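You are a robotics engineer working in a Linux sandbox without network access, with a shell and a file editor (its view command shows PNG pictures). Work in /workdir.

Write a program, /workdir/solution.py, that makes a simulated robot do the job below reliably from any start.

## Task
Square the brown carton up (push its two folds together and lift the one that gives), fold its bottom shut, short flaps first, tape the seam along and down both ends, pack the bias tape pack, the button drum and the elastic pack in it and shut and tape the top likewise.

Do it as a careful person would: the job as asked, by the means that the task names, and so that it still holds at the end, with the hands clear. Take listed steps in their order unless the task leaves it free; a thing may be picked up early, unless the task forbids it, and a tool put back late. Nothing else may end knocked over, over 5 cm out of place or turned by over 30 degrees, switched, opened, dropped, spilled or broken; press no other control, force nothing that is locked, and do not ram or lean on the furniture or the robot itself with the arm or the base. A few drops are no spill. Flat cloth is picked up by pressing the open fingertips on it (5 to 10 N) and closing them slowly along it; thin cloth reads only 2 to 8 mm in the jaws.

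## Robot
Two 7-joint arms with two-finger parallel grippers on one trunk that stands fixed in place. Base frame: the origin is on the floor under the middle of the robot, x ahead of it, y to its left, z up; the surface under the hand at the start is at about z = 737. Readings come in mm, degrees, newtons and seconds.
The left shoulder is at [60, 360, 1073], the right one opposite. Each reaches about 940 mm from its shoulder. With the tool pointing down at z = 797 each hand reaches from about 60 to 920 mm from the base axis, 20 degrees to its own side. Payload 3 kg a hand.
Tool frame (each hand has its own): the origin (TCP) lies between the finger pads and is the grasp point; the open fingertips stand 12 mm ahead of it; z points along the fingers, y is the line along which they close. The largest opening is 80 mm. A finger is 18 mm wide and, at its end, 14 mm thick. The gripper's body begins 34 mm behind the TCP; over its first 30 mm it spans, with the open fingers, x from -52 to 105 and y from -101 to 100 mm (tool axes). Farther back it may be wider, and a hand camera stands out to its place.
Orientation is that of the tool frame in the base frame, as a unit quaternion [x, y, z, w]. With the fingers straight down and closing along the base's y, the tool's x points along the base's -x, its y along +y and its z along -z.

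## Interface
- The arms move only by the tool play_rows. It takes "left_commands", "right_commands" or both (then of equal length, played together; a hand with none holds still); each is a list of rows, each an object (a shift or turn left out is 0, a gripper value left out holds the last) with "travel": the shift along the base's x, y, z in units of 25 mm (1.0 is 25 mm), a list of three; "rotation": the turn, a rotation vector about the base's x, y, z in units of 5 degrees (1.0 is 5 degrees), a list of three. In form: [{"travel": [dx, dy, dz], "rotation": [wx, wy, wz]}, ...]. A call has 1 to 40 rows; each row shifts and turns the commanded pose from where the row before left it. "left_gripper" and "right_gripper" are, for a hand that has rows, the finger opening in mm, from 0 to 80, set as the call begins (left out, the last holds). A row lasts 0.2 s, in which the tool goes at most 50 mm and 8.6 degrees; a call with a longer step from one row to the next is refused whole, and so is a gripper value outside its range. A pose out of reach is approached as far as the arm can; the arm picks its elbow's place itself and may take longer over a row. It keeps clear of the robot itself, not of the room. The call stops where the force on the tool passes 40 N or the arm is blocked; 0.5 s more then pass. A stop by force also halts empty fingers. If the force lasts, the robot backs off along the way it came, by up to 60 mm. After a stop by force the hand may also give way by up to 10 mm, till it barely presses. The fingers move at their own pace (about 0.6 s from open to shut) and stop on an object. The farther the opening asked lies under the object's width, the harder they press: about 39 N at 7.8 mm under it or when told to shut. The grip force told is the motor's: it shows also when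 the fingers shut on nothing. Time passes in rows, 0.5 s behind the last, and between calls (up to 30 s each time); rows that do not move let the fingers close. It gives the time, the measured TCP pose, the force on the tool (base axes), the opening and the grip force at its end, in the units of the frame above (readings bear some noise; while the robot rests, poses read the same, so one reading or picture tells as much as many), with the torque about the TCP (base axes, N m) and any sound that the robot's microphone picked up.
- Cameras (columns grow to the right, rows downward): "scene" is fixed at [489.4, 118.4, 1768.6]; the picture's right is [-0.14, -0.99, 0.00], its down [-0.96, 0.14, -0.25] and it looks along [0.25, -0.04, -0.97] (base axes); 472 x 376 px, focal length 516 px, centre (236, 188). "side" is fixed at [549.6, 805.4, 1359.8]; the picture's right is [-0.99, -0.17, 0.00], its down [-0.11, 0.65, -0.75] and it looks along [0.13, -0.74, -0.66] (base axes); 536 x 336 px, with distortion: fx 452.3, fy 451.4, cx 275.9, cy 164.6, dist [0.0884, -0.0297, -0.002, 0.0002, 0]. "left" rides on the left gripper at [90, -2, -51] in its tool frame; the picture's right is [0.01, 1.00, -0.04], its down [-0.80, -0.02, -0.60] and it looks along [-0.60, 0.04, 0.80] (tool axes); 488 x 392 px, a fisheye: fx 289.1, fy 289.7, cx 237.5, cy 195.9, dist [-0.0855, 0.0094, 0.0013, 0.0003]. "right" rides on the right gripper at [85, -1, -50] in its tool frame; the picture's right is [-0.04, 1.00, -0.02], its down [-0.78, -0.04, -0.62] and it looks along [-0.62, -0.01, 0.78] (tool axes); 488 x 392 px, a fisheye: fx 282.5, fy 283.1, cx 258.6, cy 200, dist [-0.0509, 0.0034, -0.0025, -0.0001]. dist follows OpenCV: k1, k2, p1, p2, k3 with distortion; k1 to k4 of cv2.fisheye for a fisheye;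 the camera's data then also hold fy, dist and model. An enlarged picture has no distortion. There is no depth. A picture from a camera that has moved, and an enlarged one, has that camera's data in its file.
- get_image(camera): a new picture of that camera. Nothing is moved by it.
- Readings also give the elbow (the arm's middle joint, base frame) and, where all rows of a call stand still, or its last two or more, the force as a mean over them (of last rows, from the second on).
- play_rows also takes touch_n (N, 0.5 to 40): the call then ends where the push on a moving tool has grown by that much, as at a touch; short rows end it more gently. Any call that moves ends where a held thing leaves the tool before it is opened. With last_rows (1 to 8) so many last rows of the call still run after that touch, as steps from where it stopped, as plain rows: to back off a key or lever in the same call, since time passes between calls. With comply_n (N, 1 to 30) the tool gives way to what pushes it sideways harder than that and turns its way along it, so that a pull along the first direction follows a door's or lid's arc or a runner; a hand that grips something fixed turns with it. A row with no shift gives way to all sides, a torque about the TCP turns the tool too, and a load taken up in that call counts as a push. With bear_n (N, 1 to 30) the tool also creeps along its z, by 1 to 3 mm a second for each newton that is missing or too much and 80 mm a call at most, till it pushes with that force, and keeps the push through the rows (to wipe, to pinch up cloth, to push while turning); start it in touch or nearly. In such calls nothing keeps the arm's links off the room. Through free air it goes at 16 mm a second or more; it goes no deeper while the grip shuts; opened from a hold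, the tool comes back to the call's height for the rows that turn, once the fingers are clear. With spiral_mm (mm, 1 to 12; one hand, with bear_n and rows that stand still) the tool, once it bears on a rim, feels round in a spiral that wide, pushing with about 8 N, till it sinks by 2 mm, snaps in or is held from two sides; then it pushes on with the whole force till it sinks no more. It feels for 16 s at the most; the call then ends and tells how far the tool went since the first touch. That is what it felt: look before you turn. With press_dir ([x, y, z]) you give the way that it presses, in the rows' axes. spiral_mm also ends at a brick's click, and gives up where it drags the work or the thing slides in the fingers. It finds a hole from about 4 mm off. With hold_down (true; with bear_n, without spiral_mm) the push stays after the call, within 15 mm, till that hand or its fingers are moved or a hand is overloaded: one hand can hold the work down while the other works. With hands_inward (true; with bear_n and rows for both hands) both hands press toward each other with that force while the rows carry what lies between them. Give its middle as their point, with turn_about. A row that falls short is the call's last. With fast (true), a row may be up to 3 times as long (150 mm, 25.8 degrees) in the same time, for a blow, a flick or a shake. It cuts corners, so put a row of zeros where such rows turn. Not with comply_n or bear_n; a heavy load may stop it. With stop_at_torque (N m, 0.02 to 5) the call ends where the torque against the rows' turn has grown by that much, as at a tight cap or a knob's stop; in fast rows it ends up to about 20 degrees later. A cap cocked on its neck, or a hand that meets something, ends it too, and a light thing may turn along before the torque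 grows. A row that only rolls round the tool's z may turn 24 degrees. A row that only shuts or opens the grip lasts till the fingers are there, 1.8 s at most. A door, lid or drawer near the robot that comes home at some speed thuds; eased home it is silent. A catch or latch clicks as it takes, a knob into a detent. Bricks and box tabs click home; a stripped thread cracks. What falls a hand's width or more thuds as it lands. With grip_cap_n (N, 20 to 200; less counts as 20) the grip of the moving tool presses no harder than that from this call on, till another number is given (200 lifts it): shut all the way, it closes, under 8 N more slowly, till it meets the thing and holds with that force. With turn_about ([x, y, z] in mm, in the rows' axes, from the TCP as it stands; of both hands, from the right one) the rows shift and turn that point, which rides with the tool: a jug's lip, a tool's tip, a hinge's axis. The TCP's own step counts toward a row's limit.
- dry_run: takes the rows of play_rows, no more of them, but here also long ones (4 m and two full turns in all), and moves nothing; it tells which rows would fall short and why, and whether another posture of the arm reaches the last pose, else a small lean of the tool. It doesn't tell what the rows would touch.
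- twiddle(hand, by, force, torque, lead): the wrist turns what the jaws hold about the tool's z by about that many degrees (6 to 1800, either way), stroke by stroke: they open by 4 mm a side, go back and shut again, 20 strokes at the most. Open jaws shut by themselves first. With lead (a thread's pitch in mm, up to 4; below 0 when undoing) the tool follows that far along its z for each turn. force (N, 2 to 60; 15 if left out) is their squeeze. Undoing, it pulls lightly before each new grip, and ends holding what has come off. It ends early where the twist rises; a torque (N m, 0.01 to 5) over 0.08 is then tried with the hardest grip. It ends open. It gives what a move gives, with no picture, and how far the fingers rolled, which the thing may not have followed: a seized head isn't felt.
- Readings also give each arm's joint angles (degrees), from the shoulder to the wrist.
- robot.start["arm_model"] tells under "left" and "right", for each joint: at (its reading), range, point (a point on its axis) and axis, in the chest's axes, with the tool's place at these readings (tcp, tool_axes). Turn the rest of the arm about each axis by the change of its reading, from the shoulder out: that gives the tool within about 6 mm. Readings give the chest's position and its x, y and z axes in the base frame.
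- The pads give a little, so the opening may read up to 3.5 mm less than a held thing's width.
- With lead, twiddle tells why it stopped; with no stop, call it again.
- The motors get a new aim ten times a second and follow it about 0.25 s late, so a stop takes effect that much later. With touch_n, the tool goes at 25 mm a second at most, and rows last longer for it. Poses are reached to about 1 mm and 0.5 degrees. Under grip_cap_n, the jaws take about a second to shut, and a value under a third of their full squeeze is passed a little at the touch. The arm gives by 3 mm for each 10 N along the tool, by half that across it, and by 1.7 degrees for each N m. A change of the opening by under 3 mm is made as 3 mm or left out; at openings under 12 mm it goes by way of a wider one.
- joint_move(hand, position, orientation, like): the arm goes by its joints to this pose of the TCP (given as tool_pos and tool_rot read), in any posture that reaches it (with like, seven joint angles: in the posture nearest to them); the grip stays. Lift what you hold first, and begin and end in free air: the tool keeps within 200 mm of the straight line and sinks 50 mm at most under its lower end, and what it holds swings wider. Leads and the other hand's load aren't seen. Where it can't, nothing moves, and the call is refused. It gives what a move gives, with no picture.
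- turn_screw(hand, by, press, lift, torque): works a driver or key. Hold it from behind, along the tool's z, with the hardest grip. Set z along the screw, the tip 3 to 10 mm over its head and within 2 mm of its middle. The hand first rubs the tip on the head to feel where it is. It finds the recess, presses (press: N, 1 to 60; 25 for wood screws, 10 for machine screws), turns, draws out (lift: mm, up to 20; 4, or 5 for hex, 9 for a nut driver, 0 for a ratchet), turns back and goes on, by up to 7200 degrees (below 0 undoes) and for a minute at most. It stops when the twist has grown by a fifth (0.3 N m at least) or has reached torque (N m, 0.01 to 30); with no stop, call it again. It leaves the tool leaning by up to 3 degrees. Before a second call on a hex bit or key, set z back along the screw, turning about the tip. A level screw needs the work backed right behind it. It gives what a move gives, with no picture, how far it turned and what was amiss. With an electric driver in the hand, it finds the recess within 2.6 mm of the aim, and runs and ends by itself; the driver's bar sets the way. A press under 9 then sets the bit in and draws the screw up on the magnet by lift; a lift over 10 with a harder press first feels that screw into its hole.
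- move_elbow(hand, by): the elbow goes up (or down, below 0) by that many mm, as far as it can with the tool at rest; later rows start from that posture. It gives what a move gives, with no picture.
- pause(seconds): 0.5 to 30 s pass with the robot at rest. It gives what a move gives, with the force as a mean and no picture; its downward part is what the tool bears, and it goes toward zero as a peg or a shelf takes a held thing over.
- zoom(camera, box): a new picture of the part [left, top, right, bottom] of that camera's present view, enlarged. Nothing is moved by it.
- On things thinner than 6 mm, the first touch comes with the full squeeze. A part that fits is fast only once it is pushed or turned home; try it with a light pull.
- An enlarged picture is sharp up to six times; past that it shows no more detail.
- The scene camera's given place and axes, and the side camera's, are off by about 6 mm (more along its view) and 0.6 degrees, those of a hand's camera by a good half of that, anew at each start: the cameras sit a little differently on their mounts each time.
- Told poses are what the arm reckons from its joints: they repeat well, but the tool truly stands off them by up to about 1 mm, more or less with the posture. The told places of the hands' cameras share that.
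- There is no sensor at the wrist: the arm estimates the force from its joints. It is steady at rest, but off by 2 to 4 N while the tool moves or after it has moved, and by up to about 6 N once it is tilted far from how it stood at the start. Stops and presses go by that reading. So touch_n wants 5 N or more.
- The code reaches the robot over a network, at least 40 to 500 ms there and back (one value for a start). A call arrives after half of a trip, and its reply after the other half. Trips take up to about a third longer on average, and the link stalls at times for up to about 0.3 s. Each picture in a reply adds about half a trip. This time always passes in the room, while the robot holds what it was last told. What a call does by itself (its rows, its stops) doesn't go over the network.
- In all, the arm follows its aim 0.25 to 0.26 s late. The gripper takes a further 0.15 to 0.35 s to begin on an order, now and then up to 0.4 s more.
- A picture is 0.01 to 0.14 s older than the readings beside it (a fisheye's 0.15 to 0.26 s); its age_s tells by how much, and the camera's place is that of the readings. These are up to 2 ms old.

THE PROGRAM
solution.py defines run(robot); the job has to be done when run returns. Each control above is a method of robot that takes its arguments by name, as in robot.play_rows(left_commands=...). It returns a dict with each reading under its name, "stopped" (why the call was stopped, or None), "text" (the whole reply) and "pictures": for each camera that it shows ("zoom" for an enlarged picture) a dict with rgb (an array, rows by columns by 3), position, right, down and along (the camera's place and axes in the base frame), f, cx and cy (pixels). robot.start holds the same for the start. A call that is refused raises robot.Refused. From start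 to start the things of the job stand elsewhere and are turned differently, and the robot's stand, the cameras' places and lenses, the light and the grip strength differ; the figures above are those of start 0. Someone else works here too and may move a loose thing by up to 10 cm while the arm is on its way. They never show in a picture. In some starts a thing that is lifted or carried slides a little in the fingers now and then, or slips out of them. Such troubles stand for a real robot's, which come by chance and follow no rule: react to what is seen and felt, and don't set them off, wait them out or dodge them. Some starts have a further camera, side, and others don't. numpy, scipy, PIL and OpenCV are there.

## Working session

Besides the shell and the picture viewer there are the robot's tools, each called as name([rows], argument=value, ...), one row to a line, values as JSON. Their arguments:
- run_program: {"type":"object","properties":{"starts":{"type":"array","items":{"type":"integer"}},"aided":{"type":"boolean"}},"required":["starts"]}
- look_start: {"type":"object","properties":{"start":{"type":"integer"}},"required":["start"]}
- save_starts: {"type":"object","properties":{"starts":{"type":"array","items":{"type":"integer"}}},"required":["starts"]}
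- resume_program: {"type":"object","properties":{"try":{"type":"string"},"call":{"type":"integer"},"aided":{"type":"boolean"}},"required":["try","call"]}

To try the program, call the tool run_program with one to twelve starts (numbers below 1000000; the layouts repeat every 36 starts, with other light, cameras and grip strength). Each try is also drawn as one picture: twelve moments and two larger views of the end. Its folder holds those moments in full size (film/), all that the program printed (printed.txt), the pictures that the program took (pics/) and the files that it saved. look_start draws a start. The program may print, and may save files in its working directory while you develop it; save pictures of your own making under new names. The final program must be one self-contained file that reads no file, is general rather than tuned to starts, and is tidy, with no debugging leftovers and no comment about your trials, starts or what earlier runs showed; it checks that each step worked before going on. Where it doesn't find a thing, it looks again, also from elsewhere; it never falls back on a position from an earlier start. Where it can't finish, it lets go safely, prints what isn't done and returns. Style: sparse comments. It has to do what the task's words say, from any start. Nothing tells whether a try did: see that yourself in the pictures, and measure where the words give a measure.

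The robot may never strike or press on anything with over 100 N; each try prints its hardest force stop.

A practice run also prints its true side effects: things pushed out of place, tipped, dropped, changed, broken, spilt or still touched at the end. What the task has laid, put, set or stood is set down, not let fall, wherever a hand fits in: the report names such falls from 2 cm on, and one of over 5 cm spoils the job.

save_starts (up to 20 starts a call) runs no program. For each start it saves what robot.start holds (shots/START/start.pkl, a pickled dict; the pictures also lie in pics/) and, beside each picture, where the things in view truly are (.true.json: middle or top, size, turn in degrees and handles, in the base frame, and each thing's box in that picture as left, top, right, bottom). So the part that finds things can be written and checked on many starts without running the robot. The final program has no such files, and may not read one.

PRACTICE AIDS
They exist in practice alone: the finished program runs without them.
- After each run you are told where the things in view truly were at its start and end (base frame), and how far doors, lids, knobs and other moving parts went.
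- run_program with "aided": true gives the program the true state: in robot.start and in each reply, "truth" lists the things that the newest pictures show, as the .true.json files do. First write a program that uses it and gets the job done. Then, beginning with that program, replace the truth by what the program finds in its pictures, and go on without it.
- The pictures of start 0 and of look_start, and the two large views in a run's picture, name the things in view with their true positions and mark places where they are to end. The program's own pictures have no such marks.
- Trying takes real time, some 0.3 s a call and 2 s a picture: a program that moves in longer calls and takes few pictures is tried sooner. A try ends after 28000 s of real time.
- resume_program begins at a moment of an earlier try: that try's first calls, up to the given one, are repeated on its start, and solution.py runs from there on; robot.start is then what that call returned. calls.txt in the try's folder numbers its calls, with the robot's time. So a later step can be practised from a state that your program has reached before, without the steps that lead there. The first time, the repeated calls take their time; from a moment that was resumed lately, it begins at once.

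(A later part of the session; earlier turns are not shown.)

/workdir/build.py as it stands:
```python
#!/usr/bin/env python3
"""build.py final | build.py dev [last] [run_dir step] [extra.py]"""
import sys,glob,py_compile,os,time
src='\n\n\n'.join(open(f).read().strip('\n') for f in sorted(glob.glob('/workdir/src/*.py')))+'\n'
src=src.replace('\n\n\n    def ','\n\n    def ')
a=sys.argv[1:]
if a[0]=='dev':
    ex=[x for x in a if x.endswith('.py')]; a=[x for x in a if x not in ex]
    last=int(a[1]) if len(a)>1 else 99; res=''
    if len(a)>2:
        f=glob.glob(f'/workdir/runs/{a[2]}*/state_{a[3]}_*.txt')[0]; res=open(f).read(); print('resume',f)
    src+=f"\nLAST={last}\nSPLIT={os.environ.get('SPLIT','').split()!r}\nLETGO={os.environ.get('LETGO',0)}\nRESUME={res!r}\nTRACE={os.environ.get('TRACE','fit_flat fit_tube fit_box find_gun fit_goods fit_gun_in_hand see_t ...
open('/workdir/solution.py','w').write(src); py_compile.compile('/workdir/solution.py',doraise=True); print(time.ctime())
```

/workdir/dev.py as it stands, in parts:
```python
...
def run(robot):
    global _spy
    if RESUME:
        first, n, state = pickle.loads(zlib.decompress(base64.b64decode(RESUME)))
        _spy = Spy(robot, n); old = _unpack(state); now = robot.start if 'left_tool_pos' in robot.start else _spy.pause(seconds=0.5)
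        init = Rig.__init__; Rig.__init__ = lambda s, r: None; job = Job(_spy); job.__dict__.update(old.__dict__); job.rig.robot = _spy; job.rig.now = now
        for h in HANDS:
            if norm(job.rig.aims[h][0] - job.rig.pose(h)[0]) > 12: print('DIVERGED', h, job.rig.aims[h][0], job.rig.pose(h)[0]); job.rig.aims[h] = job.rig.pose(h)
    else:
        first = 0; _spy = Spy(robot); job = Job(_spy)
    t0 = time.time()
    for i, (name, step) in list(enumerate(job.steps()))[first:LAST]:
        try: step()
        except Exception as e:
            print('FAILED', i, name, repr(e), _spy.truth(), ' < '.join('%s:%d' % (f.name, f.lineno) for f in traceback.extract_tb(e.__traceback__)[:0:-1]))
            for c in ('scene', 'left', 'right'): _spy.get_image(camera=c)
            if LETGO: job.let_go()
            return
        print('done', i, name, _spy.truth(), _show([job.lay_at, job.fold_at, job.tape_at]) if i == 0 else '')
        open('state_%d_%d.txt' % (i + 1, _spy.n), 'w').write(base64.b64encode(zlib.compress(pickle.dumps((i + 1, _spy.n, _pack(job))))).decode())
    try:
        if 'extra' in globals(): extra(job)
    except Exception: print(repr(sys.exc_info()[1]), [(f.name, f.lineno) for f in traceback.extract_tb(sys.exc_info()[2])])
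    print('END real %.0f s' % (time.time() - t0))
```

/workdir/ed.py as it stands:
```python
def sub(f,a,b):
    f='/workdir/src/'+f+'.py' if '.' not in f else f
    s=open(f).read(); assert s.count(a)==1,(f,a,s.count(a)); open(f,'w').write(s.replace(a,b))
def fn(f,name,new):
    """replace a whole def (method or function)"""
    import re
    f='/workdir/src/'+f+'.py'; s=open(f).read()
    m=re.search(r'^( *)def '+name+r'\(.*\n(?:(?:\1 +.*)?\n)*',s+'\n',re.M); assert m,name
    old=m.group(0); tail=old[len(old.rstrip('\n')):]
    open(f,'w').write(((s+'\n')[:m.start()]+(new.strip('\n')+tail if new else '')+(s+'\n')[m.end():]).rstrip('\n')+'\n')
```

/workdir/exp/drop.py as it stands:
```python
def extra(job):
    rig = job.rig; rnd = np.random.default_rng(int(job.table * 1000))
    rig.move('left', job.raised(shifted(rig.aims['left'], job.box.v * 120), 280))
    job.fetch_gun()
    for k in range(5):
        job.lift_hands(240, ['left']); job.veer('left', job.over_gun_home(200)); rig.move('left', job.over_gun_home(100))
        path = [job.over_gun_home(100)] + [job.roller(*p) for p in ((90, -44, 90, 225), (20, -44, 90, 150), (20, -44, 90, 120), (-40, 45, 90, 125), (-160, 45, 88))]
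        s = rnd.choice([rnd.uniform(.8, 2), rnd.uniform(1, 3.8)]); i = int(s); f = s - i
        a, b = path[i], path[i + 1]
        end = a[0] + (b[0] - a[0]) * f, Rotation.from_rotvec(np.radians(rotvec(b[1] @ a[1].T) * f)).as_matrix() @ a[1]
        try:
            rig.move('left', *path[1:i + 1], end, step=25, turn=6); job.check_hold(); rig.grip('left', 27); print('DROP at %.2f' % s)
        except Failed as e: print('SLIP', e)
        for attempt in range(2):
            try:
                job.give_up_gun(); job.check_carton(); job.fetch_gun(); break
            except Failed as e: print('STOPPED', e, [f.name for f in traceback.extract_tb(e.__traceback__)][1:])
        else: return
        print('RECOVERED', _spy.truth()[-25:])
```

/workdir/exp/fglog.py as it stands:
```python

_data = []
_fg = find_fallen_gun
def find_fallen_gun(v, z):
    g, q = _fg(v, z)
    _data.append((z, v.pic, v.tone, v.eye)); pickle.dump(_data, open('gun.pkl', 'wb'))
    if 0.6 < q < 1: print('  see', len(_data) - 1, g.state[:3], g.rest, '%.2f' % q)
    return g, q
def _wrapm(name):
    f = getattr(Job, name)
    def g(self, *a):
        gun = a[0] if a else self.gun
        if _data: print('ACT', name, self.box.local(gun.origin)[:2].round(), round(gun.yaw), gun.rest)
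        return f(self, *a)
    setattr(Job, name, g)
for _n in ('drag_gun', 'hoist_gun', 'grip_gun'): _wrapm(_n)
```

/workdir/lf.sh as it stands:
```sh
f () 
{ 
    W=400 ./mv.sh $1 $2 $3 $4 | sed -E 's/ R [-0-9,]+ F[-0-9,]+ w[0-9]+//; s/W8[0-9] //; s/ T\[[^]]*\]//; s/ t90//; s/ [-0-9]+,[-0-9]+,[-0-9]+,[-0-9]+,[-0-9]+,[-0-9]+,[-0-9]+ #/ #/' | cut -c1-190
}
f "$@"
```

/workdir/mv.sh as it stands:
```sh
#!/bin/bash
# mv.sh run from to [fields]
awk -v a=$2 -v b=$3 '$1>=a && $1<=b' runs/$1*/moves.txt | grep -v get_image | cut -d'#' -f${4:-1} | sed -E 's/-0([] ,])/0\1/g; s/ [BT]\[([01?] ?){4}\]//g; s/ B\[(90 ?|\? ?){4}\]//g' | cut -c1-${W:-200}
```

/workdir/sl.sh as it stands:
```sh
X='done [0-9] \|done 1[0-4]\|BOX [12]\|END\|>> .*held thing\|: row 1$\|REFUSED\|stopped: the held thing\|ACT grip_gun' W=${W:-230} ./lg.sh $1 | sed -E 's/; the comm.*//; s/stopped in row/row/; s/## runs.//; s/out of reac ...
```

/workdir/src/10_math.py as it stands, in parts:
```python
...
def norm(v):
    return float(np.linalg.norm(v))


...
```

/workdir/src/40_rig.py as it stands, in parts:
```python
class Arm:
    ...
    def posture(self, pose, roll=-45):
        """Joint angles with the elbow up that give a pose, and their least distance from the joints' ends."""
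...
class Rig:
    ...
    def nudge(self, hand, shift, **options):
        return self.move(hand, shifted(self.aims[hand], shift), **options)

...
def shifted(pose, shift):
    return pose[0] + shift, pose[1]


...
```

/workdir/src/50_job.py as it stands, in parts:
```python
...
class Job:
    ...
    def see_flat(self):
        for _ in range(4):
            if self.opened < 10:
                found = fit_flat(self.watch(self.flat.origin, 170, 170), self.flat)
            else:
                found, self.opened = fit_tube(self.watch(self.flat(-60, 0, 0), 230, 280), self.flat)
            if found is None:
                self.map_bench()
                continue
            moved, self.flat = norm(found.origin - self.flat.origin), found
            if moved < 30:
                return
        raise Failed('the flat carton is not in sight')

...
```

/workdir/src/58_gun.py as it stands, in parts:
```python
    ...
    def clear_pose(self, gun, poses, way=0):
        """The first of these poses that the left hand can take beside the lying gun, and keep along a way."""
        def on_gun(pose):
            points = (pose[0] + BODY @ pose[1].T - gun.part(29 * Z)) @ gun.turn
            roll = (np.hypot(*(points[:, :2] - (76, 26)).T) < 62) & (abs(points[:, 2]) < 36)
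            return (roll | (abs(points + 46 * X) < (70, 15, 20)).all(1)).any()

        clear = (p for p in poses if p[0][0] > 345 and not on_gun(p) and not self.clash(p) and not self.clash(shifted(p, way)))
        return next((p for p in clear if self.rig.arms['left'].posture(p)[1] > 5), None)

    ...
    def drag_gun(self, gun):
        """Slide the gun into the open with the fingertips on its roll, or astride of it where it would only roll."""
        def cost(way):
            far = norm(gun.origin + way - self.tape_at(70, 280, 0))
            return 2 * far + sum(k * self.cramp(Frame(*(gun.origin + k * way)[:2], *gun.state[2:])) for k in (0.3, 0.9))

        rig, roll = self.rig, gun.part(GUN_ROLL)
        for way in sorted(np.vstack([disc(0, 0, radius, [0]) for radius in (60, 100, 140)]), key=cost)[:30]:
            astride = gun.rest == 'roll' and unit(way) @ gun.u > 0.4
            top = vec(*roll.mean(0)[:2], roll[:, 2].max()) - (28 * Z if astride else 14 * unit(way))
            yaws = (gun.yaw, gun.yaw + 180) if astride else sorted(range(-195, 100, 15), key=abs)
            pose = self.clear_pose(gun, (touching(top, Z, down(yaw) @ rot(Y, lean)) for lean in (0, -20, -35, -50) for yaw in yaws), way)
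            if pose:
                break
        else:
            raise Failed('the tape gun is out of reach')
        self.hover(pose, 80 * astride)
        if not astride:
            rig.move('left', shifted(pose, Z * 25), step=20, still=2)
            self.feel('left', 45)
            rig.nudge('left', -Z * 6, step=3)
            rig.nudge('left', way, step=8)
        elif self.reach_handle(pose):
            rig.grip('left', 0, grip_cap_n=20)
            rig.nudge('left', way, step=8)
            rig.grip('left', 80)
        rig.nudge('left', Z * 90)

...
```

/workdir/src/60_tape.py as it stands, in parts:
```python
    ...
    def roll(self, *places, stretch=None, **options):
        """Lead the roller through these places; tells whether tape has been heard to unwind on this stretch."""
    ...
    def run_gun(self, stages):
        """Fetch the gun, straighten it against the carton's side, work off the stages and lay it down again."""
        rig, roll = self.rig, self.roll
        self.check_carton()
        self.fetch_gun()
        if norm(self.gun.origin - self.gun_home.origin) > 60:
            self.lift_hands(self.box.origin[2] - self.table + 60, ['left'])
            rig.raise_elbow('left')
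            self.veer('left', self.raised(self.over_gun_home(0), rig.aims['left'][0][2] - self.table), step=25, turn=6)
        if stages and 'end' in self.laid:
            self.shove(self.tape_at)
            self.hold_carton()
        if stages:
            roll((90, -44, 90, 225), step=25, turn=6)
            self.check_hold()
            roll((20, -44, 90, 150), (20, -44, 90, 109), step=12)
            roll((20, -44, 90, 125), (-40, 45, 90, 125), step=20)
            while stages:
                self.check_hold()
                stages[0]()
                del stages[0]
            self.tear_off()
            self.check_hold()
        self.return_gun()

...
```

run_program(starts=[97,91,98,99], aided=true)

```text
start 97: the program ran to its end; ended at 374 s after 168 calls; force stops 0; side effects: tape gun on the floor; post carton back bottom is still touched; post carton front bottom is still touched; picture: runs/096_start97/film.png
truly, at the start (base frame, mm): bias tape pack middle [564.0, -368.0, 759.0], turned -125.0 degrees; brown carton inside top [608.0, 36.0, 810.0], turned -176.0 degrees; button drum middle [524.0, -283.0, 760.0], turned -93.0 degrees; elastic pack middle [632.0, -306.0, 758.0], turned 22.0 degrees; brown carton front bottom flap middle [605.0, 80.0, 734.0], turned to 0.0 degrees (shut 90.0, open 0.0); brown carton left bottom flap middle [640.0, 79.0, 740.0], turned to 0.0 degrees (shut 90.0, open 0.0); brown carton back bottom flap middle [455.0, 71.0, 743.0], turned to 0.0 degrees (shut 90.0, open 0.0); order board middle [563.0, -326.0, 738.0], turned -105.0 degrees; small yellow t-shirt middle [555.0, -570.0, 784.0], its own corners (two of the hem, then the upper outer ends) [[542.0, -649.0, 753.0], [550.0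, -576.0, 753.0], [662.0, -544.0, 753.0], [468.0, -607.0, 753.0]], the middle of its top edge [596.0, -493.0, 757.0], 21% lying open; brown carton left wall middle [646.0, -6.0, 740.0], turned to 2.0 degrees (shut 90.0, open 0.0); brown carton back wall middle [461.0, -18.0, 743.0], turned to 178.0 degrees (shut 90.0, open 0.0); dark willow basket middle [563.0, -575.0, 769.0], turned -13.0 degrees; red tape gun middle [655.0, 319.0, 761.0], turned 0.0 degrees; brown carton left top flap middle [651.0, -91.0, 740.0], turned to 0.0 degrees (shut 90.0, open 0.0); brown carton front top flap middle [616.0, -97.0, 734.0], turned to 0.0 degrees (shut 90.0, open 0.0); brown carton back top flap middle [467.0, -107.0, 743.0], turned to 0.0 degrees (shut 90.0, open 0.0)
truly, at the end (base frame, mm): brown carton middle [571.0, -41.0, 858.0], turned 14.0 degrees; bias tape pack middle [564.0, -368.0, 759.0], turned -125.0 degrees; brown carton inside top [552.0, 33.0, 903.0], turned 14.0 degrees; button drum middle [524.0, -283.0, 760.0], turned -93.0 degrees; elastic pack middle [632.0, -306.0, 758.0], turned 22.0 degrees; brown carton right bottom flap middle [627.0, 54.0, 905.0], turned to 89.8 degrees (shut 90.0, open 0.0); brown carton back bottom flap middle [549.0, 72.0, 909.0], turned to 90.1 degrees (shut 90.0, open 0.0); brown carton front bottom flap middle [562.0, -4.0, 909.0], turned to 90.1 degrees (shut 90.0, open 0.0); brown carton right wall middle [664.0, 62.0, 858.0], turned to 87.4 degrees (shut 90.0, open 0.0); brown carton back wall middle [540.0, 109.0, 858.0], turned to 92.6 degrees (shut 90.0, open 0.0); brown carton left bottom flap middle [485.0, 15.0, 905.0], turned to 89.8 degrees (shut 90.0, open 0.0); brown carton right top flap middle [664.0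, 61.0, 773.0], turned to -0.1 degrees (shut 90.0, open 0.0); brown carton left wall middle [447.0, 7.0, 858.0], turned to 87.4 degrees (shut 90.0, open 0.0); brown carton back top flap middle [540.0, 108.0, 769.0], turned to 2.7 degrees (shut 90.0, open 0.0); brown carton front top flap middle [572.0, -42.0, 769.0], turned to -1.9 degrees (shut 90.0, open 0.0); brown carton left top flap middle [447.0, 7.0, 773.0], turned to 0.0 degrees (shut 90.0, open 0.0)
truly, parts that move: brown carton front bottom flap turns from 90 (shut) to 0 (open) degrees: 0 at the start, -0.3 to 90.3 on the way, 90.1 at the end; brown carton left bottom flap turns from 90 (shut) to 0 (open) degrees: 0 at the start, 0 to 99.7 on the way, 89.8 at the end; brown carton back bottom flap turns from 90 (shut) to 0 (open) degrees: 0 at the start, 0 to 90.3 on the way, 90.1 at the end; brown carton left wall turns from 90 (shut) to 0 (open) degrees: 2 at the start, 2 to 91.3 on the way, 87.4 at the end; brown carton back wall turns from 90 (shut) to 0 (open) degrees: 178 at the start, 88.7 to 178 on the way, 92.6 at the end; brown carton left top flap turns from 90 (shut) to 0 (open) degrees: 0 at the start, 0 to 0 on the way, 0 at the end; brown carton front top flap turns from 90 (shut) to 0 (open) degrees: 0 at the start, -2.7 to 3.8 on the way, -1.9 at the end; brown carton back top flap turns from 90 (shut) to 0 (open) degrees: 0 at the start, -1.9 to 3.4 on the way, 2.7 at the end

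start 91: the program ran to its end; ended at 322 s after 148 calls; force stops 0; side effects: post carton back bottom is still touched; post carton front bottom is still touched; picture: runs/096_start91/film.png
truly, at the start (base frame, mm): bias tape pack middle [678.0, -198.0, 769.0], turned -152.0 degrees; brown carton inside top [623.0, 252.0, 820.0], turned -118.0 degrees; button drum middle [616.0, -156.0, 770.0], turned 163.0 degrees; elastic pack middle [713.0, -125.0, 767.0], turned 1.0 degrees; brown carton right wall middle [575.0, 68.0, 746.0], turned to 2.0 degrees (shut 90.0, open 0.0); brown carton right bottom flap middle [500.0, 108.0, 746.0], turned to -0.0 degrees (shut 90.0, open 0.0); brown carton back wall middle [592.0, 99.0, 753.0], turned to 178.0 degrees (shut 90.0, open 0.0); order board middle [667.0, -172.0, 747.0], turned -85.0 degrees; brown carton back bottom flap middle [513.0, 141.0, 753.0], turned to 0.0 degrees (shut 90.0, open 0.0); brown carton back top flap middle [670.0, 57.0, 753.0], turned to 0.0 degrees (shut 90.0, open 0.0); brown carton left bottom flap middle [604.0, 302.0, 750.0], turned to 0.0 degrees (shut 90.0, open 0.0); brown carton left wall middle [679.0, 262.0, 750.0], turned to 2.0 degrees (shut 90.0, open 0.0); brown carton front bottom flap middle [584.0, 273.0, 743.0], turned to 0.0 degrees (shut 90.0, open 0.0); brown carton left top flap middle [754.0, 222.0, 750.0], turned to 0.0 degrees (shut 90.0, open 0.0); brown carton front top flap middle [741.0, 189.0, 743.0], turned to 0.0 degrees (shut 90.0, open 0.0); red tape gun middle [686.0, 508.0, 771.0], turned 2.0 degrees
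truly, at the end (base frame, mm): brown carton middle [572.0, 30.0, 868.0], turned 14.0 degrees; bias tape pack middle [678.0, -198.0, 769.0], turned -152.0 degrees; brown carton inside top [554.0, 104.0, 913.0], turned 14.0 degrees; button drum middle [616.0, -156.0, 770.0], turned 163.0 degrees; elastic pack middle [713.0, -125.0, 767.0], turned 1.0 degrees; brown carton right bottom flap middle [628.0, 124.0, 915.0], turned to 90.0 degrees (shut 90.0, open 0.0); brown carton back bottom flap middle [551.0, 143.0, 919.0], turned to 90.3 degrees (shut 90.0, open 0.0); brown carton front bottom flap middle [563.0, 67.0, 919.0], turned to 90.3 degrees (shut 90.0, open 0.0); brown carton right wall middle [666.0, 132.0, 868.0], turned to 87.4 degrees (shut 90.0, open 0.0); brown carton back wall middle [542.0, 181.0, 868.0], turned to 92.6 degrees (shut 90.0, open 0.0); brown carton left bottom flap middle [486.0, 86.0, 915.0], turned to 90.0 degrees (shut 90.0, open 0.0); brown carton left wall middle [448.0, 79.0, 868.0], turned to 87.4 degrees (shut 90.0, open 0.0); brown carton right top flap middle [666.0, 132.0, 783.0], turned to -0.0 degrees (shut 90.0, open 0.0); brown carton back top flap middle [542.0, 179.0, 779.0], turned to 2.8 degrees (shut 90.0, open 0.0); brown carton front top flap middle [573.0, 29.0, 779.0], turned to -1.7 degrees (shut 90.0, open 0.0); brown carton left top flap middle [448.0, 79.0, 783.0], turned to 0.0 degrees (shut 90.0, open 0.0)
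truly, parts that move: brown carton right wall turns from 90 (shut) to 0 (open) degrees: 2 at the start, 2 to 91.7 on the way, 87.4 at the end; brown carton right bottom flap turns from 90 (shut) to 0 (open) degrees: -0 at the start, -0 to 90.4 on the way, 90 at the end; brown carton back wall turns from 90 (shut) to 0 (open) degrees: 178 at the start, 88.3 to 178 on the way, 92.6 at the end; brown carton back bottom flap turns from 90 (shut) to 0 (open) degrees: 0 at the start, 0 to 90.3 on the way, 90.3 at the end; brown carton back top flap turns from 90 (shut) to 0 (open) degrees: 0 at the start, -0.3 to 3.4 on the way, 2.8 at the end; brown carton left bottom flap turns from 90 (shut) to 0 (open) degrees: 0 at the start, 0 to 99.7 on the way, 90 at the end; brown carton left wall turns from 90 (shut) to 0 (open) degrees: 2 at the start, 2 to 91.7 on the way, 87.4 at the end; brown carton front bottom flap turns from 90 (shut) to 0 (open) degrees: 0 at the start, -0.4 to 90.3 on the way, 90.3 at the end

start 98: the program ran to its end; ended at 634 s after 303 calls; force stops 1, the hardest at 40 N; side effects: tape gun on the floor; post carton back bottom is still touched; post carton front bottom is still touched; picture: runs/096_start98/film.png
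truly, at the start (base frame, mm): bias tape pack middle [776.0, -222.0, 764.0], turned -158.0 degrees; brown carton inside top [719.0, 208.0, 818.0], turned 148.0 degrees; button drum middle [717.0, -164.0, 766.0], turned -81.0 degrees; elastic pack middle [832.0, -153.0, 763.0], turned 172.0 degrees; brown carton back wall middle [569.0, 250.0, 750.0], turned to 178.0 degrees (shut 90.0, open 0.0); brown carton back top flap middle [522.0, 175.0, 750.0], turned to 0.0 degrees (shut 90.0, open 0.0); brown carton right top flap middle [494.0, 196.0, 744.0], turned to -0.0 degrees (shut 90.0, open 0.0); brown carton back bottom flap middle [616.0, 325.0, 750.0], turned to 0.0 degrees (shut 90.0, open 0.0); brown carton front top flap middle [649.0, 95.0, 741.0], turned to 0.0 degrees (shut 90.0, open 0.0); brown carton left wall middle [726.0, 152.0, 748.0], turned to 2.0 degrees (shut 90.0, open 0.0); brown carton left top flap middle [681.0, 80.0, 748.0], turned to 0.0 degrees (shut 90.0, open 0.0); brown carton front bottom flap middle [743.0, 246.0, 741.0], turned to 0.0 degrees (shut 90.0, open 0.0); brown carton left bottom flap middle [771.0, 224.0, 748.0], turned to 0.0 degrees (shut 90.0, open 0.0); order board middle [778.0, -189.0, 745.0], turned -91.0 degrees; red tape gun middle [760.0, 450.0, 768.0], turned 12.0 degrees
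truly, at the end (base frame, mm): brown carton middle [570.0, 29.0, 866.0], turned 13.0 degrees; bias tape pack middle [776.0, -222.0, 764.0], turned -158.0 degrees; brown carton inside top [553.0, 104.0, 910.0], turned 13.0 degrees; button drum middle [717.0, -164.0, 766.0], turned -81.0 degrees; elastic pack middle [832.0, -153.0, 763.0], turned 172.0 degrees; brown carton right bottom flap middle [627.0, 123.0, 913.0], turned to 90.0 degrees (shut 90.0, open 0.0); brown carton back bottom flap middle [550.0, 143.0, 916.0], turned to 90.3 degrees (shut 90.0, open 0.0); brown carton front bottom flap middle [561.0, 67.0, 916.0], turned to 90.3 degrees (shut 90.0, open 0.0); brown carton right wall middle [665.0, 130.0, 866.0], turned to 87.4 degrees (shut 90.0, open 0.0); brown carton back wall middle [542.0, 181.0, 866.0], turned to 92.6 degrees (shut 90.0, open 0.0); brown carton left bottom flap middle [484.0, 87.0, 913.0], turned to 90.0 degrees (shut 90.0, open 0.0); brown carton right top flap middle [665.0, 130.0, 781.0], turned to -0.0 degrees (shut 90.0, open 0.0); brown carton left wall middle [447.0, 80.0, 866.0], turned to 87.4 degrees (shut 90.0, open 0.0); brown carton back top flap middle [542.0, 181.0, 777.0], turned to -0.1 degrees (shut 90.0, open 0.0); brown carton front top flap middle [570.0, 30.0, 777.0], turned to 0.8 degrees (shut 90.0, open 0.0); brown carton left top flap middle [447.0, 80.0, 781.0], turned to 0.0 degrees (shut 90.0, open 0.0)
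truly, parts that move: brown carton back wall turns from 90 (shut) to 0 (open) degrees: 178 at the start, 89.9 to 178 on the way, 92.6 at the end; brown carton back top flap turns from 90 (shut) to 0 (open) degrees: 0 at the start, -1.2 to 3.7 on the way, -0.1 at the end; brown carton right top flap turns from 90 (shut) to 0 (open) degrees: -0 at the start, -0.1 to -0 on the way, -0 at the end; brown carton back bottom flap turns from 90 (shut) to 0 (open) degrees: 0 at the start, -0.4 to 90.3 on the way, 90.3 at the end; brown carton front top flap turns from 90 (shut) to 0 (open) degrees: 0 at the start, -3.1 to 3.7 on the way, 0.8 at the end; brown carton left wall turns from 90 (shut) to 0 (open) degrees: 2 at the start, 2 to 90.1 on the way, 87.4 at the end; brown carton left top flap turns from 90 (shut) to 0 (open) degrees: 0 at the start, 0 to 0 on the way, 0 at the end; brown carton front bottom flap turns from 90 (shut) to 0 (open) degrees: 0 at the start, 0 to 90.3 on the way, 90.3 at the end

start 99: the program ran to its end; ended at 748 s after 357 calls; force stops 1, the hardest at 40 N; side effects: post carton back bottom is still touched; post carton front bottom is still touched; tape gun is still touched; picture: runs/096_start99/film.png
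truly, at the start (base frame, mm): bias tape pack middle [691.0, -259.0, 756.0], turned 107.0 degrees; brown carton inside top [722.0, 252.0, 809.0], turned -168.0 degrees; button drum middle [679.0, -189.0, 757.0], turned 17.0 degrees; elastic pack middle [752.0, -177.0, 755.0], turned -7.0 degrees; brown carton back bottom flap middle [566.0, 265.0, 742.0], turned to 0.0 degrees (shut 90.0, open 0.0); brown carton back wall middle [584.0, 178.0, 742.0], turned to 178.0 degrees (shut 90.0, open 0.0); order board middle [723.0, -213.0, 736.0], turned -93.0 degrees; brown carton back top flap middle [602.0, 91.0, 742.0], turned to 0.0 degrees (shut 90.0, open 0.0); brown carton right top flap middle [567.0, 87.0, 735.0], turned to -0.0 degrees (shut 90.0, open 0.0); brown carton front bottom flap middle [712.0, 296.0, 733.0], turned to 0.0 degrees (shut 90.0, open 0.0); brown carton left bottom flap middle [748.0, 299.0, 739.0], turned to 0.0 degrees (shut 90.0, open 0.0); brown carton left wall middle [765.0, 216.0, 739.0], turned to 2.0 degrees (shut 90.0, open 0.0); small yellow t-shirt middle [685.0, -459.0, 783.0], its own corners (two of the hem, then the upper outer ends) [[680.0, -538.0, 753.0], [681.0, -466.0, 753.0], [789.0, -423.0, 752.0], [602.0, -504.0, 752.0]], the middle of its top edge [719.0, -379.0, 756.0], 21% lying open; brown carton front top flap middle [749.0, 122.0, 733.0], turned to 0.0 degrees (shut 90.0, open 0.0); brown carton left top flap middle [783.0, 133.0, 739.0], turned to 0.0 degrees (shut 90.0, open 0.0); dark willow basket middle [694.0, -464.0, 769.0], turned -7.0 degrees
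truly, at the end (base frame, mm): brown carton middle [573.0, 30.0, 857.0], turned 14.0 degrees; bias tape pack middle [691.0, -259.0, 756.0], turned 107.0 degrees; brown carton inside top [554.0, 104.0, 902.0], turned 14.0 degrees; button drum middle [679.0, -189.0, 757.0], turned 17.0 degrees; elastic pack middle [752.0, -177.0, 755.0], turned -7.0 degrees; brown carton right bottom flap middle [629.0, 124.0, 904.0], turned to 90.0 degrees (shut 90.0, open 0.0); brown carton back bottom flap middle [551.0, 143.0, 908.0], turned to 90.3 degrees (shut 90.0, open 0.0); red tape gun middle [591.0, 340.0, 860.0], turned -41.0 degrees; brown carton front bottom flap middle [564.0, 67.0, 908.0], turned to 90.3 degrees (shut 90.0, open 0.0); brown carton right wall middle [666.0, 132.0, 857.0], turned to 87.5 degrees (shut 90.0, open 0.0); brown carton back wall middle [542.0, 180.0, 857.0], turned to 92.5 degrees (shut 90.0, open 0.0); brown carton left bottom flap middle [486.0, 86.0, 904.0], turned to 90.0 degrees (shut 90.0, open 0.0); brown carton right top flap middle [666.0, 132.0, 772.0], turned to 0.5 degrees (shut 90.0, open 0.0); brown carton left wall middle [449.0, 79.0, 857.0], turned to 87.5 degrees (shut 90.0, open 0.0); brown carton back top flap middle [542.0, 180.0, 768.0], turned to 1.1 degrees (shut 90.0, open 0.0); brown carton front top flap middle [573.0, 30.0, 768.0], turned to 0.3 degrees (shut 90.0, open 0.0)
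truly, parts that move: brown carton back bottom flap turns from 90 (shut) to 0 (open) degrees: 0 at the start, 0 to 90.3 on the way, 90.3 at the end; brown carton back wall turns from 90 (shut) to 0 (open) degrees: 178 at the start, 89.7 to 178 on the way, 92.5 at the end; brown carton back top flap turns from 90 (shut) to 0 (open) degrees: 0 at the start, -0.8 to 4 on the way, 1.1 at the end; brown carton right top flap turns from 90 (shut) to 0 (open) degrees: -0 at the start, -0.1 to 0.5 on the way, 0.5 at the end; brown carton front bottom flap turns from 90 (shut) to 0 (open) degrees: 0 at the start, -0.1 to 90.3 on the way, 90.3 at the end; brown carton left bottom flap turns from 90 (shut) to 0 (open) degrees: 0 at the start, 0 to 99.9 on the way, 90 at the end; brown carton left wall turns from 90 (shut) to 0 (open) degrees: 2 at the start, 2 to 90.3 on the way, 87.5 at the end; brown carton front top flap turns from 90 (shut) to 0 (open) degrees: 0 at the start, -3 to 3.4 on the way, 0.3 at the end
```

```bash
cd /workdir && for f in runs/096*/log.txt; do echo $f; grep -v "done \|see \|heard\|REFUSED" $f | sed -E 's/^\[([0-9]+) [0-9]+s\]/\1/; s/RECOVERED.*/OK/; s/ACT //; s/_gun//; s/out of reach, approached as far as the arm can/OOR/' | cut -c1-130 | tr '\n' ';' | sed 's/OK;/OK\n/g'; echo; done; awk '$2=="open_tube"' runs/096_start97/moves.txt | tail -3 | head -2 | awk -F'#' '{split($1,a," "); print a[1],a[4],$2}'
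```

```text
runs/096_start91/log.txt
113 DROP at 2.70;123 drag [-45. 119.] 15 roll;135 hoist [-51. 260.] 16 roll;137 >> hover left hand OOR: row 4 (row 4: the arm would meet the robot's body; short by 29.0 mm and 0.0 degrees);137 STOPPED a pose is out of reach ['fetch', 'free_gun', 'g', 'hoist_gun', 'hover', 'move', '_split', 'go'];146 hoist [-65. 258.] 15 roll;148 >> hover left hand OOR: row 4 (row 4: the arm would meet the robot's body; short by 45.0 mm and 0.0 degrees);148 STOPPED a pose is out of reach ['fetch', 'free_gun', 'g', 'hoist_gun', 'hover', 'move', '_split', 'go'];148 END real 443 s;
runs/096_start97/log.txt
123 DROP at 3.44;146 STOPPED the tape gun is not in sight ['fetch', 'look_for_gun'];168 STOPPED the tape gun is not in sight ['fetch', 'look_for_gun'];168 END real 528 s;
runs/096_start98/log.txt
122 DROP at 1.99;132 drag [-55. 136.] 17 roll;144 drag [-54. 138.] 16 roll;156 drag [-54. 138.] 16 roll;168 drag [-53. 138.] 15 roll;180 drag [-53. 139.] 15 roll;192 drag [-53. 139.] 15 roll;204 drag [-98. 276.] 9 roll;212 STOPPED the tape gun could not be picked up ['fetch'];221 hoist [ 20. 283.] 8 roll;244 grip [ 42. 234.] -40 plate;250 OK
258 SLIP stopped in row 3 (right hand): the force on the tool passed its limit at 40 N (the readings are from after the stop); the;281 STOPPED the tape gun is not in sight ['fetch', 'look_for_gun'];303 STOPPED the tape gun is not in sight ['fetch', 'look_for_gun'];303 END real 961 s;
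runs/096_start99/log.txt
45 >> open_tube stopped in row 16 (right hand): the force on the tool passed its limit at 40 N ;46 Squaring stopped: stopped in row 16 (right hand): the force on the tool passed its limit at 40 N (the readings are from after t;135 DROP at 1.36;145 hoist [-25. 200.] 15 roll;168 grip [ 55. 237.] -43 plate;174 OK
181 DROP at 0.95;191 hoist [ 66. 193.] 14 roll;214 grip [ 54. 233.] -37 plate;220 OK
227 DROP at 0.85;237 drag [159. 101.] 19 plate;254 grip [288. 156.] 18 plate;260 OK
267 DROP at 1.82;277 drag [  5. 129.] 15 plate;293 grip [ -5. 268.] 14 plate;299 OK
306 DROP at 1.22;316 drag [-23. 179.] 17 roll;328 hoist [ 11. 316.] 16 roll;351 grip [ 49. 237.] -43 plate;357 OK
357 END real 1144 s;
53 398,206,753  -48,42,51,159,4,-3,-102 5,5,42,148,13,18,39 
54 522,362,962  -112,15,108,142,-6,44,-93 5,6,42,148,13,18,39 
```

```bash
cd /workdir && grep -h "Squaring\|SLIP" runs/096*/log.txt | cut -c1-260; W=400 ./mv.sh 096_start99 43 45 1,2 | cut -c1-230; bash lf.sh 096_start98 249 260 1,3,4 | sed -E 's/ W90 B[^]]*\]//; s/\| [^#]*//' | cut -c1-190;  bash lf.sh 096_start98 133 140 1,2,3 | sed -E 's/ W90 B[^]]*\]//; s/\| [^#]*//; s/ box [^ ]* y[0-9]*//' | cut -c1-150; bash lf.sh 096_start91 136 137 1,2 | sed -E 's/ W90.*#/ #/'; grep -h "^137 " runs/096_start91/moves.txt | cut -d'#' -f2,3 | cut -c1-100
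```

```text
[258 560s] SLIP stopped in row 3 (right hand): the force on the tool passed its limit at 40 N (the readings are from after the stop); the commanded pose is now the measured one
[46 66s] Squaring stopped: stopped in row 16 (right hand): the force on the tool passed its limit at 40 N (the readings are from after the stop); the commanded pose is now the measured one
43 open_tube L 469,270,744 F1,0,1 w40 R 475,-143,744 F-1,0,1 w40 W2 flat 473,61,733 y-90 t0  # 18,25,-3,149,13,6,-87 12,29,11,139,-24,13,-45 
44 open_tube L 469,257,744 F2,19,3 w40 R 475,-130,746 F1,-19,2 w40 W3 flat 473,63,733 y-89 t0  # 21,25,-4,148,13,7,-84 14,30,11,138,-24,15,-44 
45 open_tube L 469,259,744 F1,5,1 w40 R 475,-124,787 F0,-4,0 w40 W13 flat 473,65,738 y-89 t3 stopped in row 16 (right hand): the force on the tool passed its limit at 40 N  # 21,25,-4,148,12,7,-84 10,23,16,139,-20,20,-46 
249 grip_gun L 562,334,772 F0,0,0 w22 box 556,106,866 y13  # tape 596,328,769 y-40 t0 # c-27,17,12 h
250 grip_gun L 549,346,873 F2,2,-5 w22 box 556,105,866 y13  # tape 583,341,869 y-39 t0 # c-27,18,13 
251 lift_hands L 548,346,980 F0,2,-6 w22 box 556,104,866 y13  # tape 582,340,975 y-40 t3 # c-27,17,1
252 veer L 733,426,973 F0,0,-5 w22 box 556,106,866 y13  # tape 758,449,967 y13 t3 # c-26,17,14 h61,0
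253  L 733,427,873 F1,0,-4 w22 box 556,106,866 y13  # tape 759,450,867 y13 t2 # c-27,17,15 h61,-1,-1
254  L 490,220,1086 F0,1,-6 w22 box 556,106,866 y13  # tape 475,210,1056 y-72 t93 # c-27,17,14 h61,0
257  L 491,220,1085 F0,1,-3 w27 B[90 90 85 84] box 556,106,866 y13 heard: thud # tape 776,-222,764 y-158 t0 |
258  L 491,220,1085 F0,1,-3 w27 box 556,106,866 y13 heard: thud # tape 776,-222,764 y-158 t0 # 
259 give_up_gun L 490,220,1086 F0,1,-2 w0 box 556,106,866 y13  # tape 776,-222,764 y-158 t0 # 
260 give_up_gun L 490,220,1086 F0,1,-2 w62 box 556,106,866 y13  # tape 776,-222,764 y-158 t0 # 
133 veer L 547,228,1119 F-1,3,0 w0  # 22,-19,-12,140,35,41,-73 # tape 501,231,789 y18 t90 
134 hover L 546,228,992 F-1,0,0 w0  # 29,-7,-16,145,56,28,-95 # tape 501,231,789 y18 t90 
135 drag_gun L 546,228,888 F-1,-1,2 w0  # 29,9,-15,141,82,26,-120 # tape 501,231,789 y18 t90 
136 feel L 547,228,870 F0,1,1 w0 B[90 90 86 85] stopped in row 12 (left hand): touch # 28,12,-14,140,86,27,-124 # tape 502,232,789 y17 t90 
137 feel L 547,228,870 F0,1,1 w0  # 28,12,-14,140,86,27,-124 # tape 502,232,789 y17 t90 
138 drag_gun L 547,228,869 F0,1,14 w0  # 28,12,-14,140,88,27,-126 # tape 502,232,789 y17 t90 
139 drag_gun L 463,341,863 F-1,0,1 w0  # 20,1,-21,155,81,31,-136 # tape 502,232,789 y16 t90 
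140 drag_gun L 462,341,953 F0,2,0 w0  # 15,-17,-19,160,54,32,-110 # tape 502,232,789 y16 t90 
136 veer L 364,320,1122 F1,0,-1 w62 box 556,106,868 y14  # 34,-63,-18,162,-32,66,-131 24,49,16,68,16,78,-118 
137 hover L 365,320,973 F1,0,-1 w62 box 556,106,868 y14 left hand out of reach, approached as far as the arm can: row 4 (row 4: the arm would meet the robot's body; short by 29.0 mm and 0.0 
 -43,-96,73,174,81,79,-201 24,49,16,68,16,78,-118 # tape 678,-198,769 y-152 t0 | button 616,-156,770
```

```bash
cd /workdir && cat > e1.py <<'E'
from ed import *
sub('58_gun',"return next((p for p in clear if self.rig.arms['left'].posture(p)[1] > 5), None)",
 "return next((p for p in clear if all(self.rig.arms['left'].posture(shifted(p, Z * up))[1] > 7 for up in (0, 100))), None)")
sub('58_gun',"            far = norm(gun.origin + way - self.tape_at(70, 280, 0))\n",
 "            far = norm(gun.origin + way - self.tape_at(70, 280, 0)) + 500 * (gun.rest == 'roll') * max(-way @ gun.u - 15, 0)\n")
sub('58_gun',"rig.nudge('left', -Z * 6, step=3)","rig.nudge('left', -Z * 9, step=3)")
sub('60_tape',"roll((90, -44, 90, 225), step=25","roll((110, -44, 90, 225), step=25")
sub('60_tape',"roll((20, -44, 90, 150), (20, -44, 90, 109), step=12)","roll((40, -44, 90, 150), (40, -44, 90, 109), step=12)")
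sub('60_tape',"roll((20, -44, 90, 125),","roll((40, -44, 90, 125),")
sub('exp/drop.py',"((90, -44, 90, 225), (20, -44, 90, 150), (20, -44, 90, 120)","((110, -44, 90, 225), (40, -44, 90, 150), (40, -44, 90, 120)")
sub('exp/drop.py',"rnd.choice([rnd.uniform(.8, 2), rnd.uniform(1, 3.8)])","rnd.uniform(1.3, 3)")
sub('exp/drop.py',"range(5)","range(4)")
E
PYTHONPATH=$PYTHONPATH:. python3 e1.py && ls runs/096_start91/state_6* runs/096_start98/state_6* && TRACE=none ./build.py dev 6 096_start91 6 exp/fglog.py exp/drop.py; cat > dl.sh <<'E'
for f in runs/$1*/log.txt; do echo $f; grep -v "done \|see \|heard\|REFUSED" $f | sed -E 's/^\[([0-9]+) [0-9]+s\]/\1/; s/RECOVERED.*/OK/; s/ACT //; s/_gun//; s/out of reach, approached as far as the arm can/OOR/' | cut -c1-130 | tr '\n' ';' | sed 's/OK;/OK\n/g'; echo; done
E
```

```text
runs/096_start91/state_6_95.txt
runs/096_start98/state_6_104.txt
resume /workdir/runs/096_start91/state_6_95.txt
Mon Jan  4 23:52:38 2027
```

resume_program(try="096_start91", call=95, aided=true)

```text
start 91: the program ran to its end; ended at 212 s after 1 calls; force stops 0; side effects: post carton back bottom is still touched; post carton front bottom is still touched; picture: runs/097_start91/film.png
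truly, at the start (base frame, mm): bias tape pack middle [678.0, -198.0, 769.0], turned -152.0 degrees; brown carton inside top [623.0, 252.0, 820.0], turned -118.0 degrees; button drum middle [616.0, -156.0, 770.0], turned 163.0 degrees; elastic pack middle [713.0, -125.0, 767.0], turned 1.0 degrees; brown carton right wall middle [575.0, 68.0, 746.0], turned to 2.0 degrees (shut 90.0, open 0.0); brown carton right bottom flap middle [500.0, 108.0, 746.0], turned to -0.0 degrees (shut 90.0, open 0.0); brown carton back wall middle [592.0, 99.0, 753.0], turned to 178.0 degrees (shut 90.0, open 0.0); order board middle [667.0, -172.0, 747.0], turned -85.0 degrees; brown carton back bottom flap middle [513.0, 141.0, 753.0], turned to 0.0 degrees (shut 90.0, open 0.0); brown carton back top flap middle [670.0, 57.0, 753.0], turned to 0.0 degrees (shut 90.0, open 0.0); brown carton left bottom flap middle [604.0, 302.0, 750.0], turned to 0.0 degrees (shut 90.0, open 0.0); brown carton left wall middle [679.0, 262.0, 750.0], turned to 2.0 degrees (shut 90.0, open 0.0); brown carton front bottom flap middle [584.0, 273.0, 743.0], turned to 0.0 degrees (shut 90.0, open 0.0); brown carton left top flap middle [754.0, 222.0, 750.0], turned to 0.0 degrees (shut 90.0, open 0.0); brown carton front top flap middle [741.0, 189.0, 743.0], turned to 0.0 degrees (shut 90.0, open 0.0); red tape gun middle [686.0, 508.0, 771.0], turned 2.0 degrees
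truly, at the end (base frame, mm): brown carton middle [571.0, 30.0, 868.0], turned 14.0 degrees; bias tape pack middle [678.0, -198.0, 769.0], turned -152.0 degrees; brown carton inside top [553.0, 105.0, 913.0], turned 14.0 degrees; button drum middle [616.0, -156.0, 770.0], turned 163.0 degrees; elastic pack middle [713.0, -125.0, 767.0], turned 1.0 degrees; brown carton right bottom flap middle [627.0, 125.0, 915.0], turned to 89.7 degrees (shut 90.0, open 0.0); brown carton back bottom flap middle [550.0, 144.0, 919.0], turned to 90.0 degrees (shut 90.0, open 0.0); brown carton front bottom flap middle [562.0, 67.0, 919.0], turned to 90.0 degrees (shut 90.0, open 0.0); brown carton right wall middle [664.0, 132.0, 868.0], turned to 87.4 degrees (shut 90.0, open 0.0); brown carton back wall middle [541.0, 181.0, 868.0], turned to 92.6 degrees (shut 90.0, open 0.0); brown carton left bottom flap middle [485.0, 86.0, 915.0], turned to 89.7 degrees (shut 90.0, open 0.0); brown carton left wall middle [447.0, 79.0, 868.0], turned to 87.4 degrees (shut 90.0, open 0.0); brown carton right top flap middle [665.0, 132.0, 783.0], turned to -0.0 degrees (shut 90.0, open 0.0); brown carton back top flap middle [541.0, 178.0, 779.0], turned to 3.5 degrees (shut 90.0, open 0.0); brown carton front top flap middle [572.0, 28.0, 779.0], turned to -3.0 degrees (shut 90.0, open 0.0); brown carton left top flap middle [447.0, 79.0, 783.0], turned to 0.0 degrees (shut 90.0, open 0.0)
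truly, parts that move: brown carton right wall turns from 90 (shut) to 0 (open) degrees: 2 at the start, 2 to 91.7 on the way, 87.4 at the end; brown carton right bottom flap turns from 90 (shut) to 0 (open) degrees: -0 at the start, -0 to 90.4 on the way, 89.7 at the end; brown carton back wall turns from 90 (shut) to 0 (open) degrees: 178 at the start, 88.3 to 178 on the way, 92.6 at the end; brown carton back bottom flap turns from 90 (shut) to 0 (open) degrees: 0 at the start, 0 to 90.3 on the way, 90 at the end; brown carton back top flap turns from 90 (shut) to 0 (open) degrees: 0 at the start, -0.3 to 3.5 on the way, 3.5 at the end; brown carton left bottom flap turns from 90 (shut) to 0 (open) degrees: 0 at the start, 0 to 99.7 on the way, 89.7 at the end; brown carton left wall turns from 90 (shut) to 0 (open) degrees: 2 at the start, 2 to 91.7 on the way, 87.4 at the end; brown carton front bottom flap turns from 90 (shut) to 0 (open) degrees: 0 at the start, -0.4 to 90.3 on the way, 90 at the end
```

```bash
cd /workdir && bash dl.sh 097
```

```text
runs/097_start91/log.txt
96 TypeError("ufunc 'invert' not supported for the input types, and the inputs could not be safely coerced to any supported types ;96 END real 2 s;
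```

```bash
cd /workdir && sed -i 's/job.rig.robot = _spy; job.rig.now = now/job.rig.robot = _spy; job.rig.now = now; job.bench.free = job.bench.free.astype(bool)/' dev.py && TRACE=none ./build.py dev 6 exp/fglog.py exp/drop.py
```

```text
Mon Jan  4 23:58:32 2027
```

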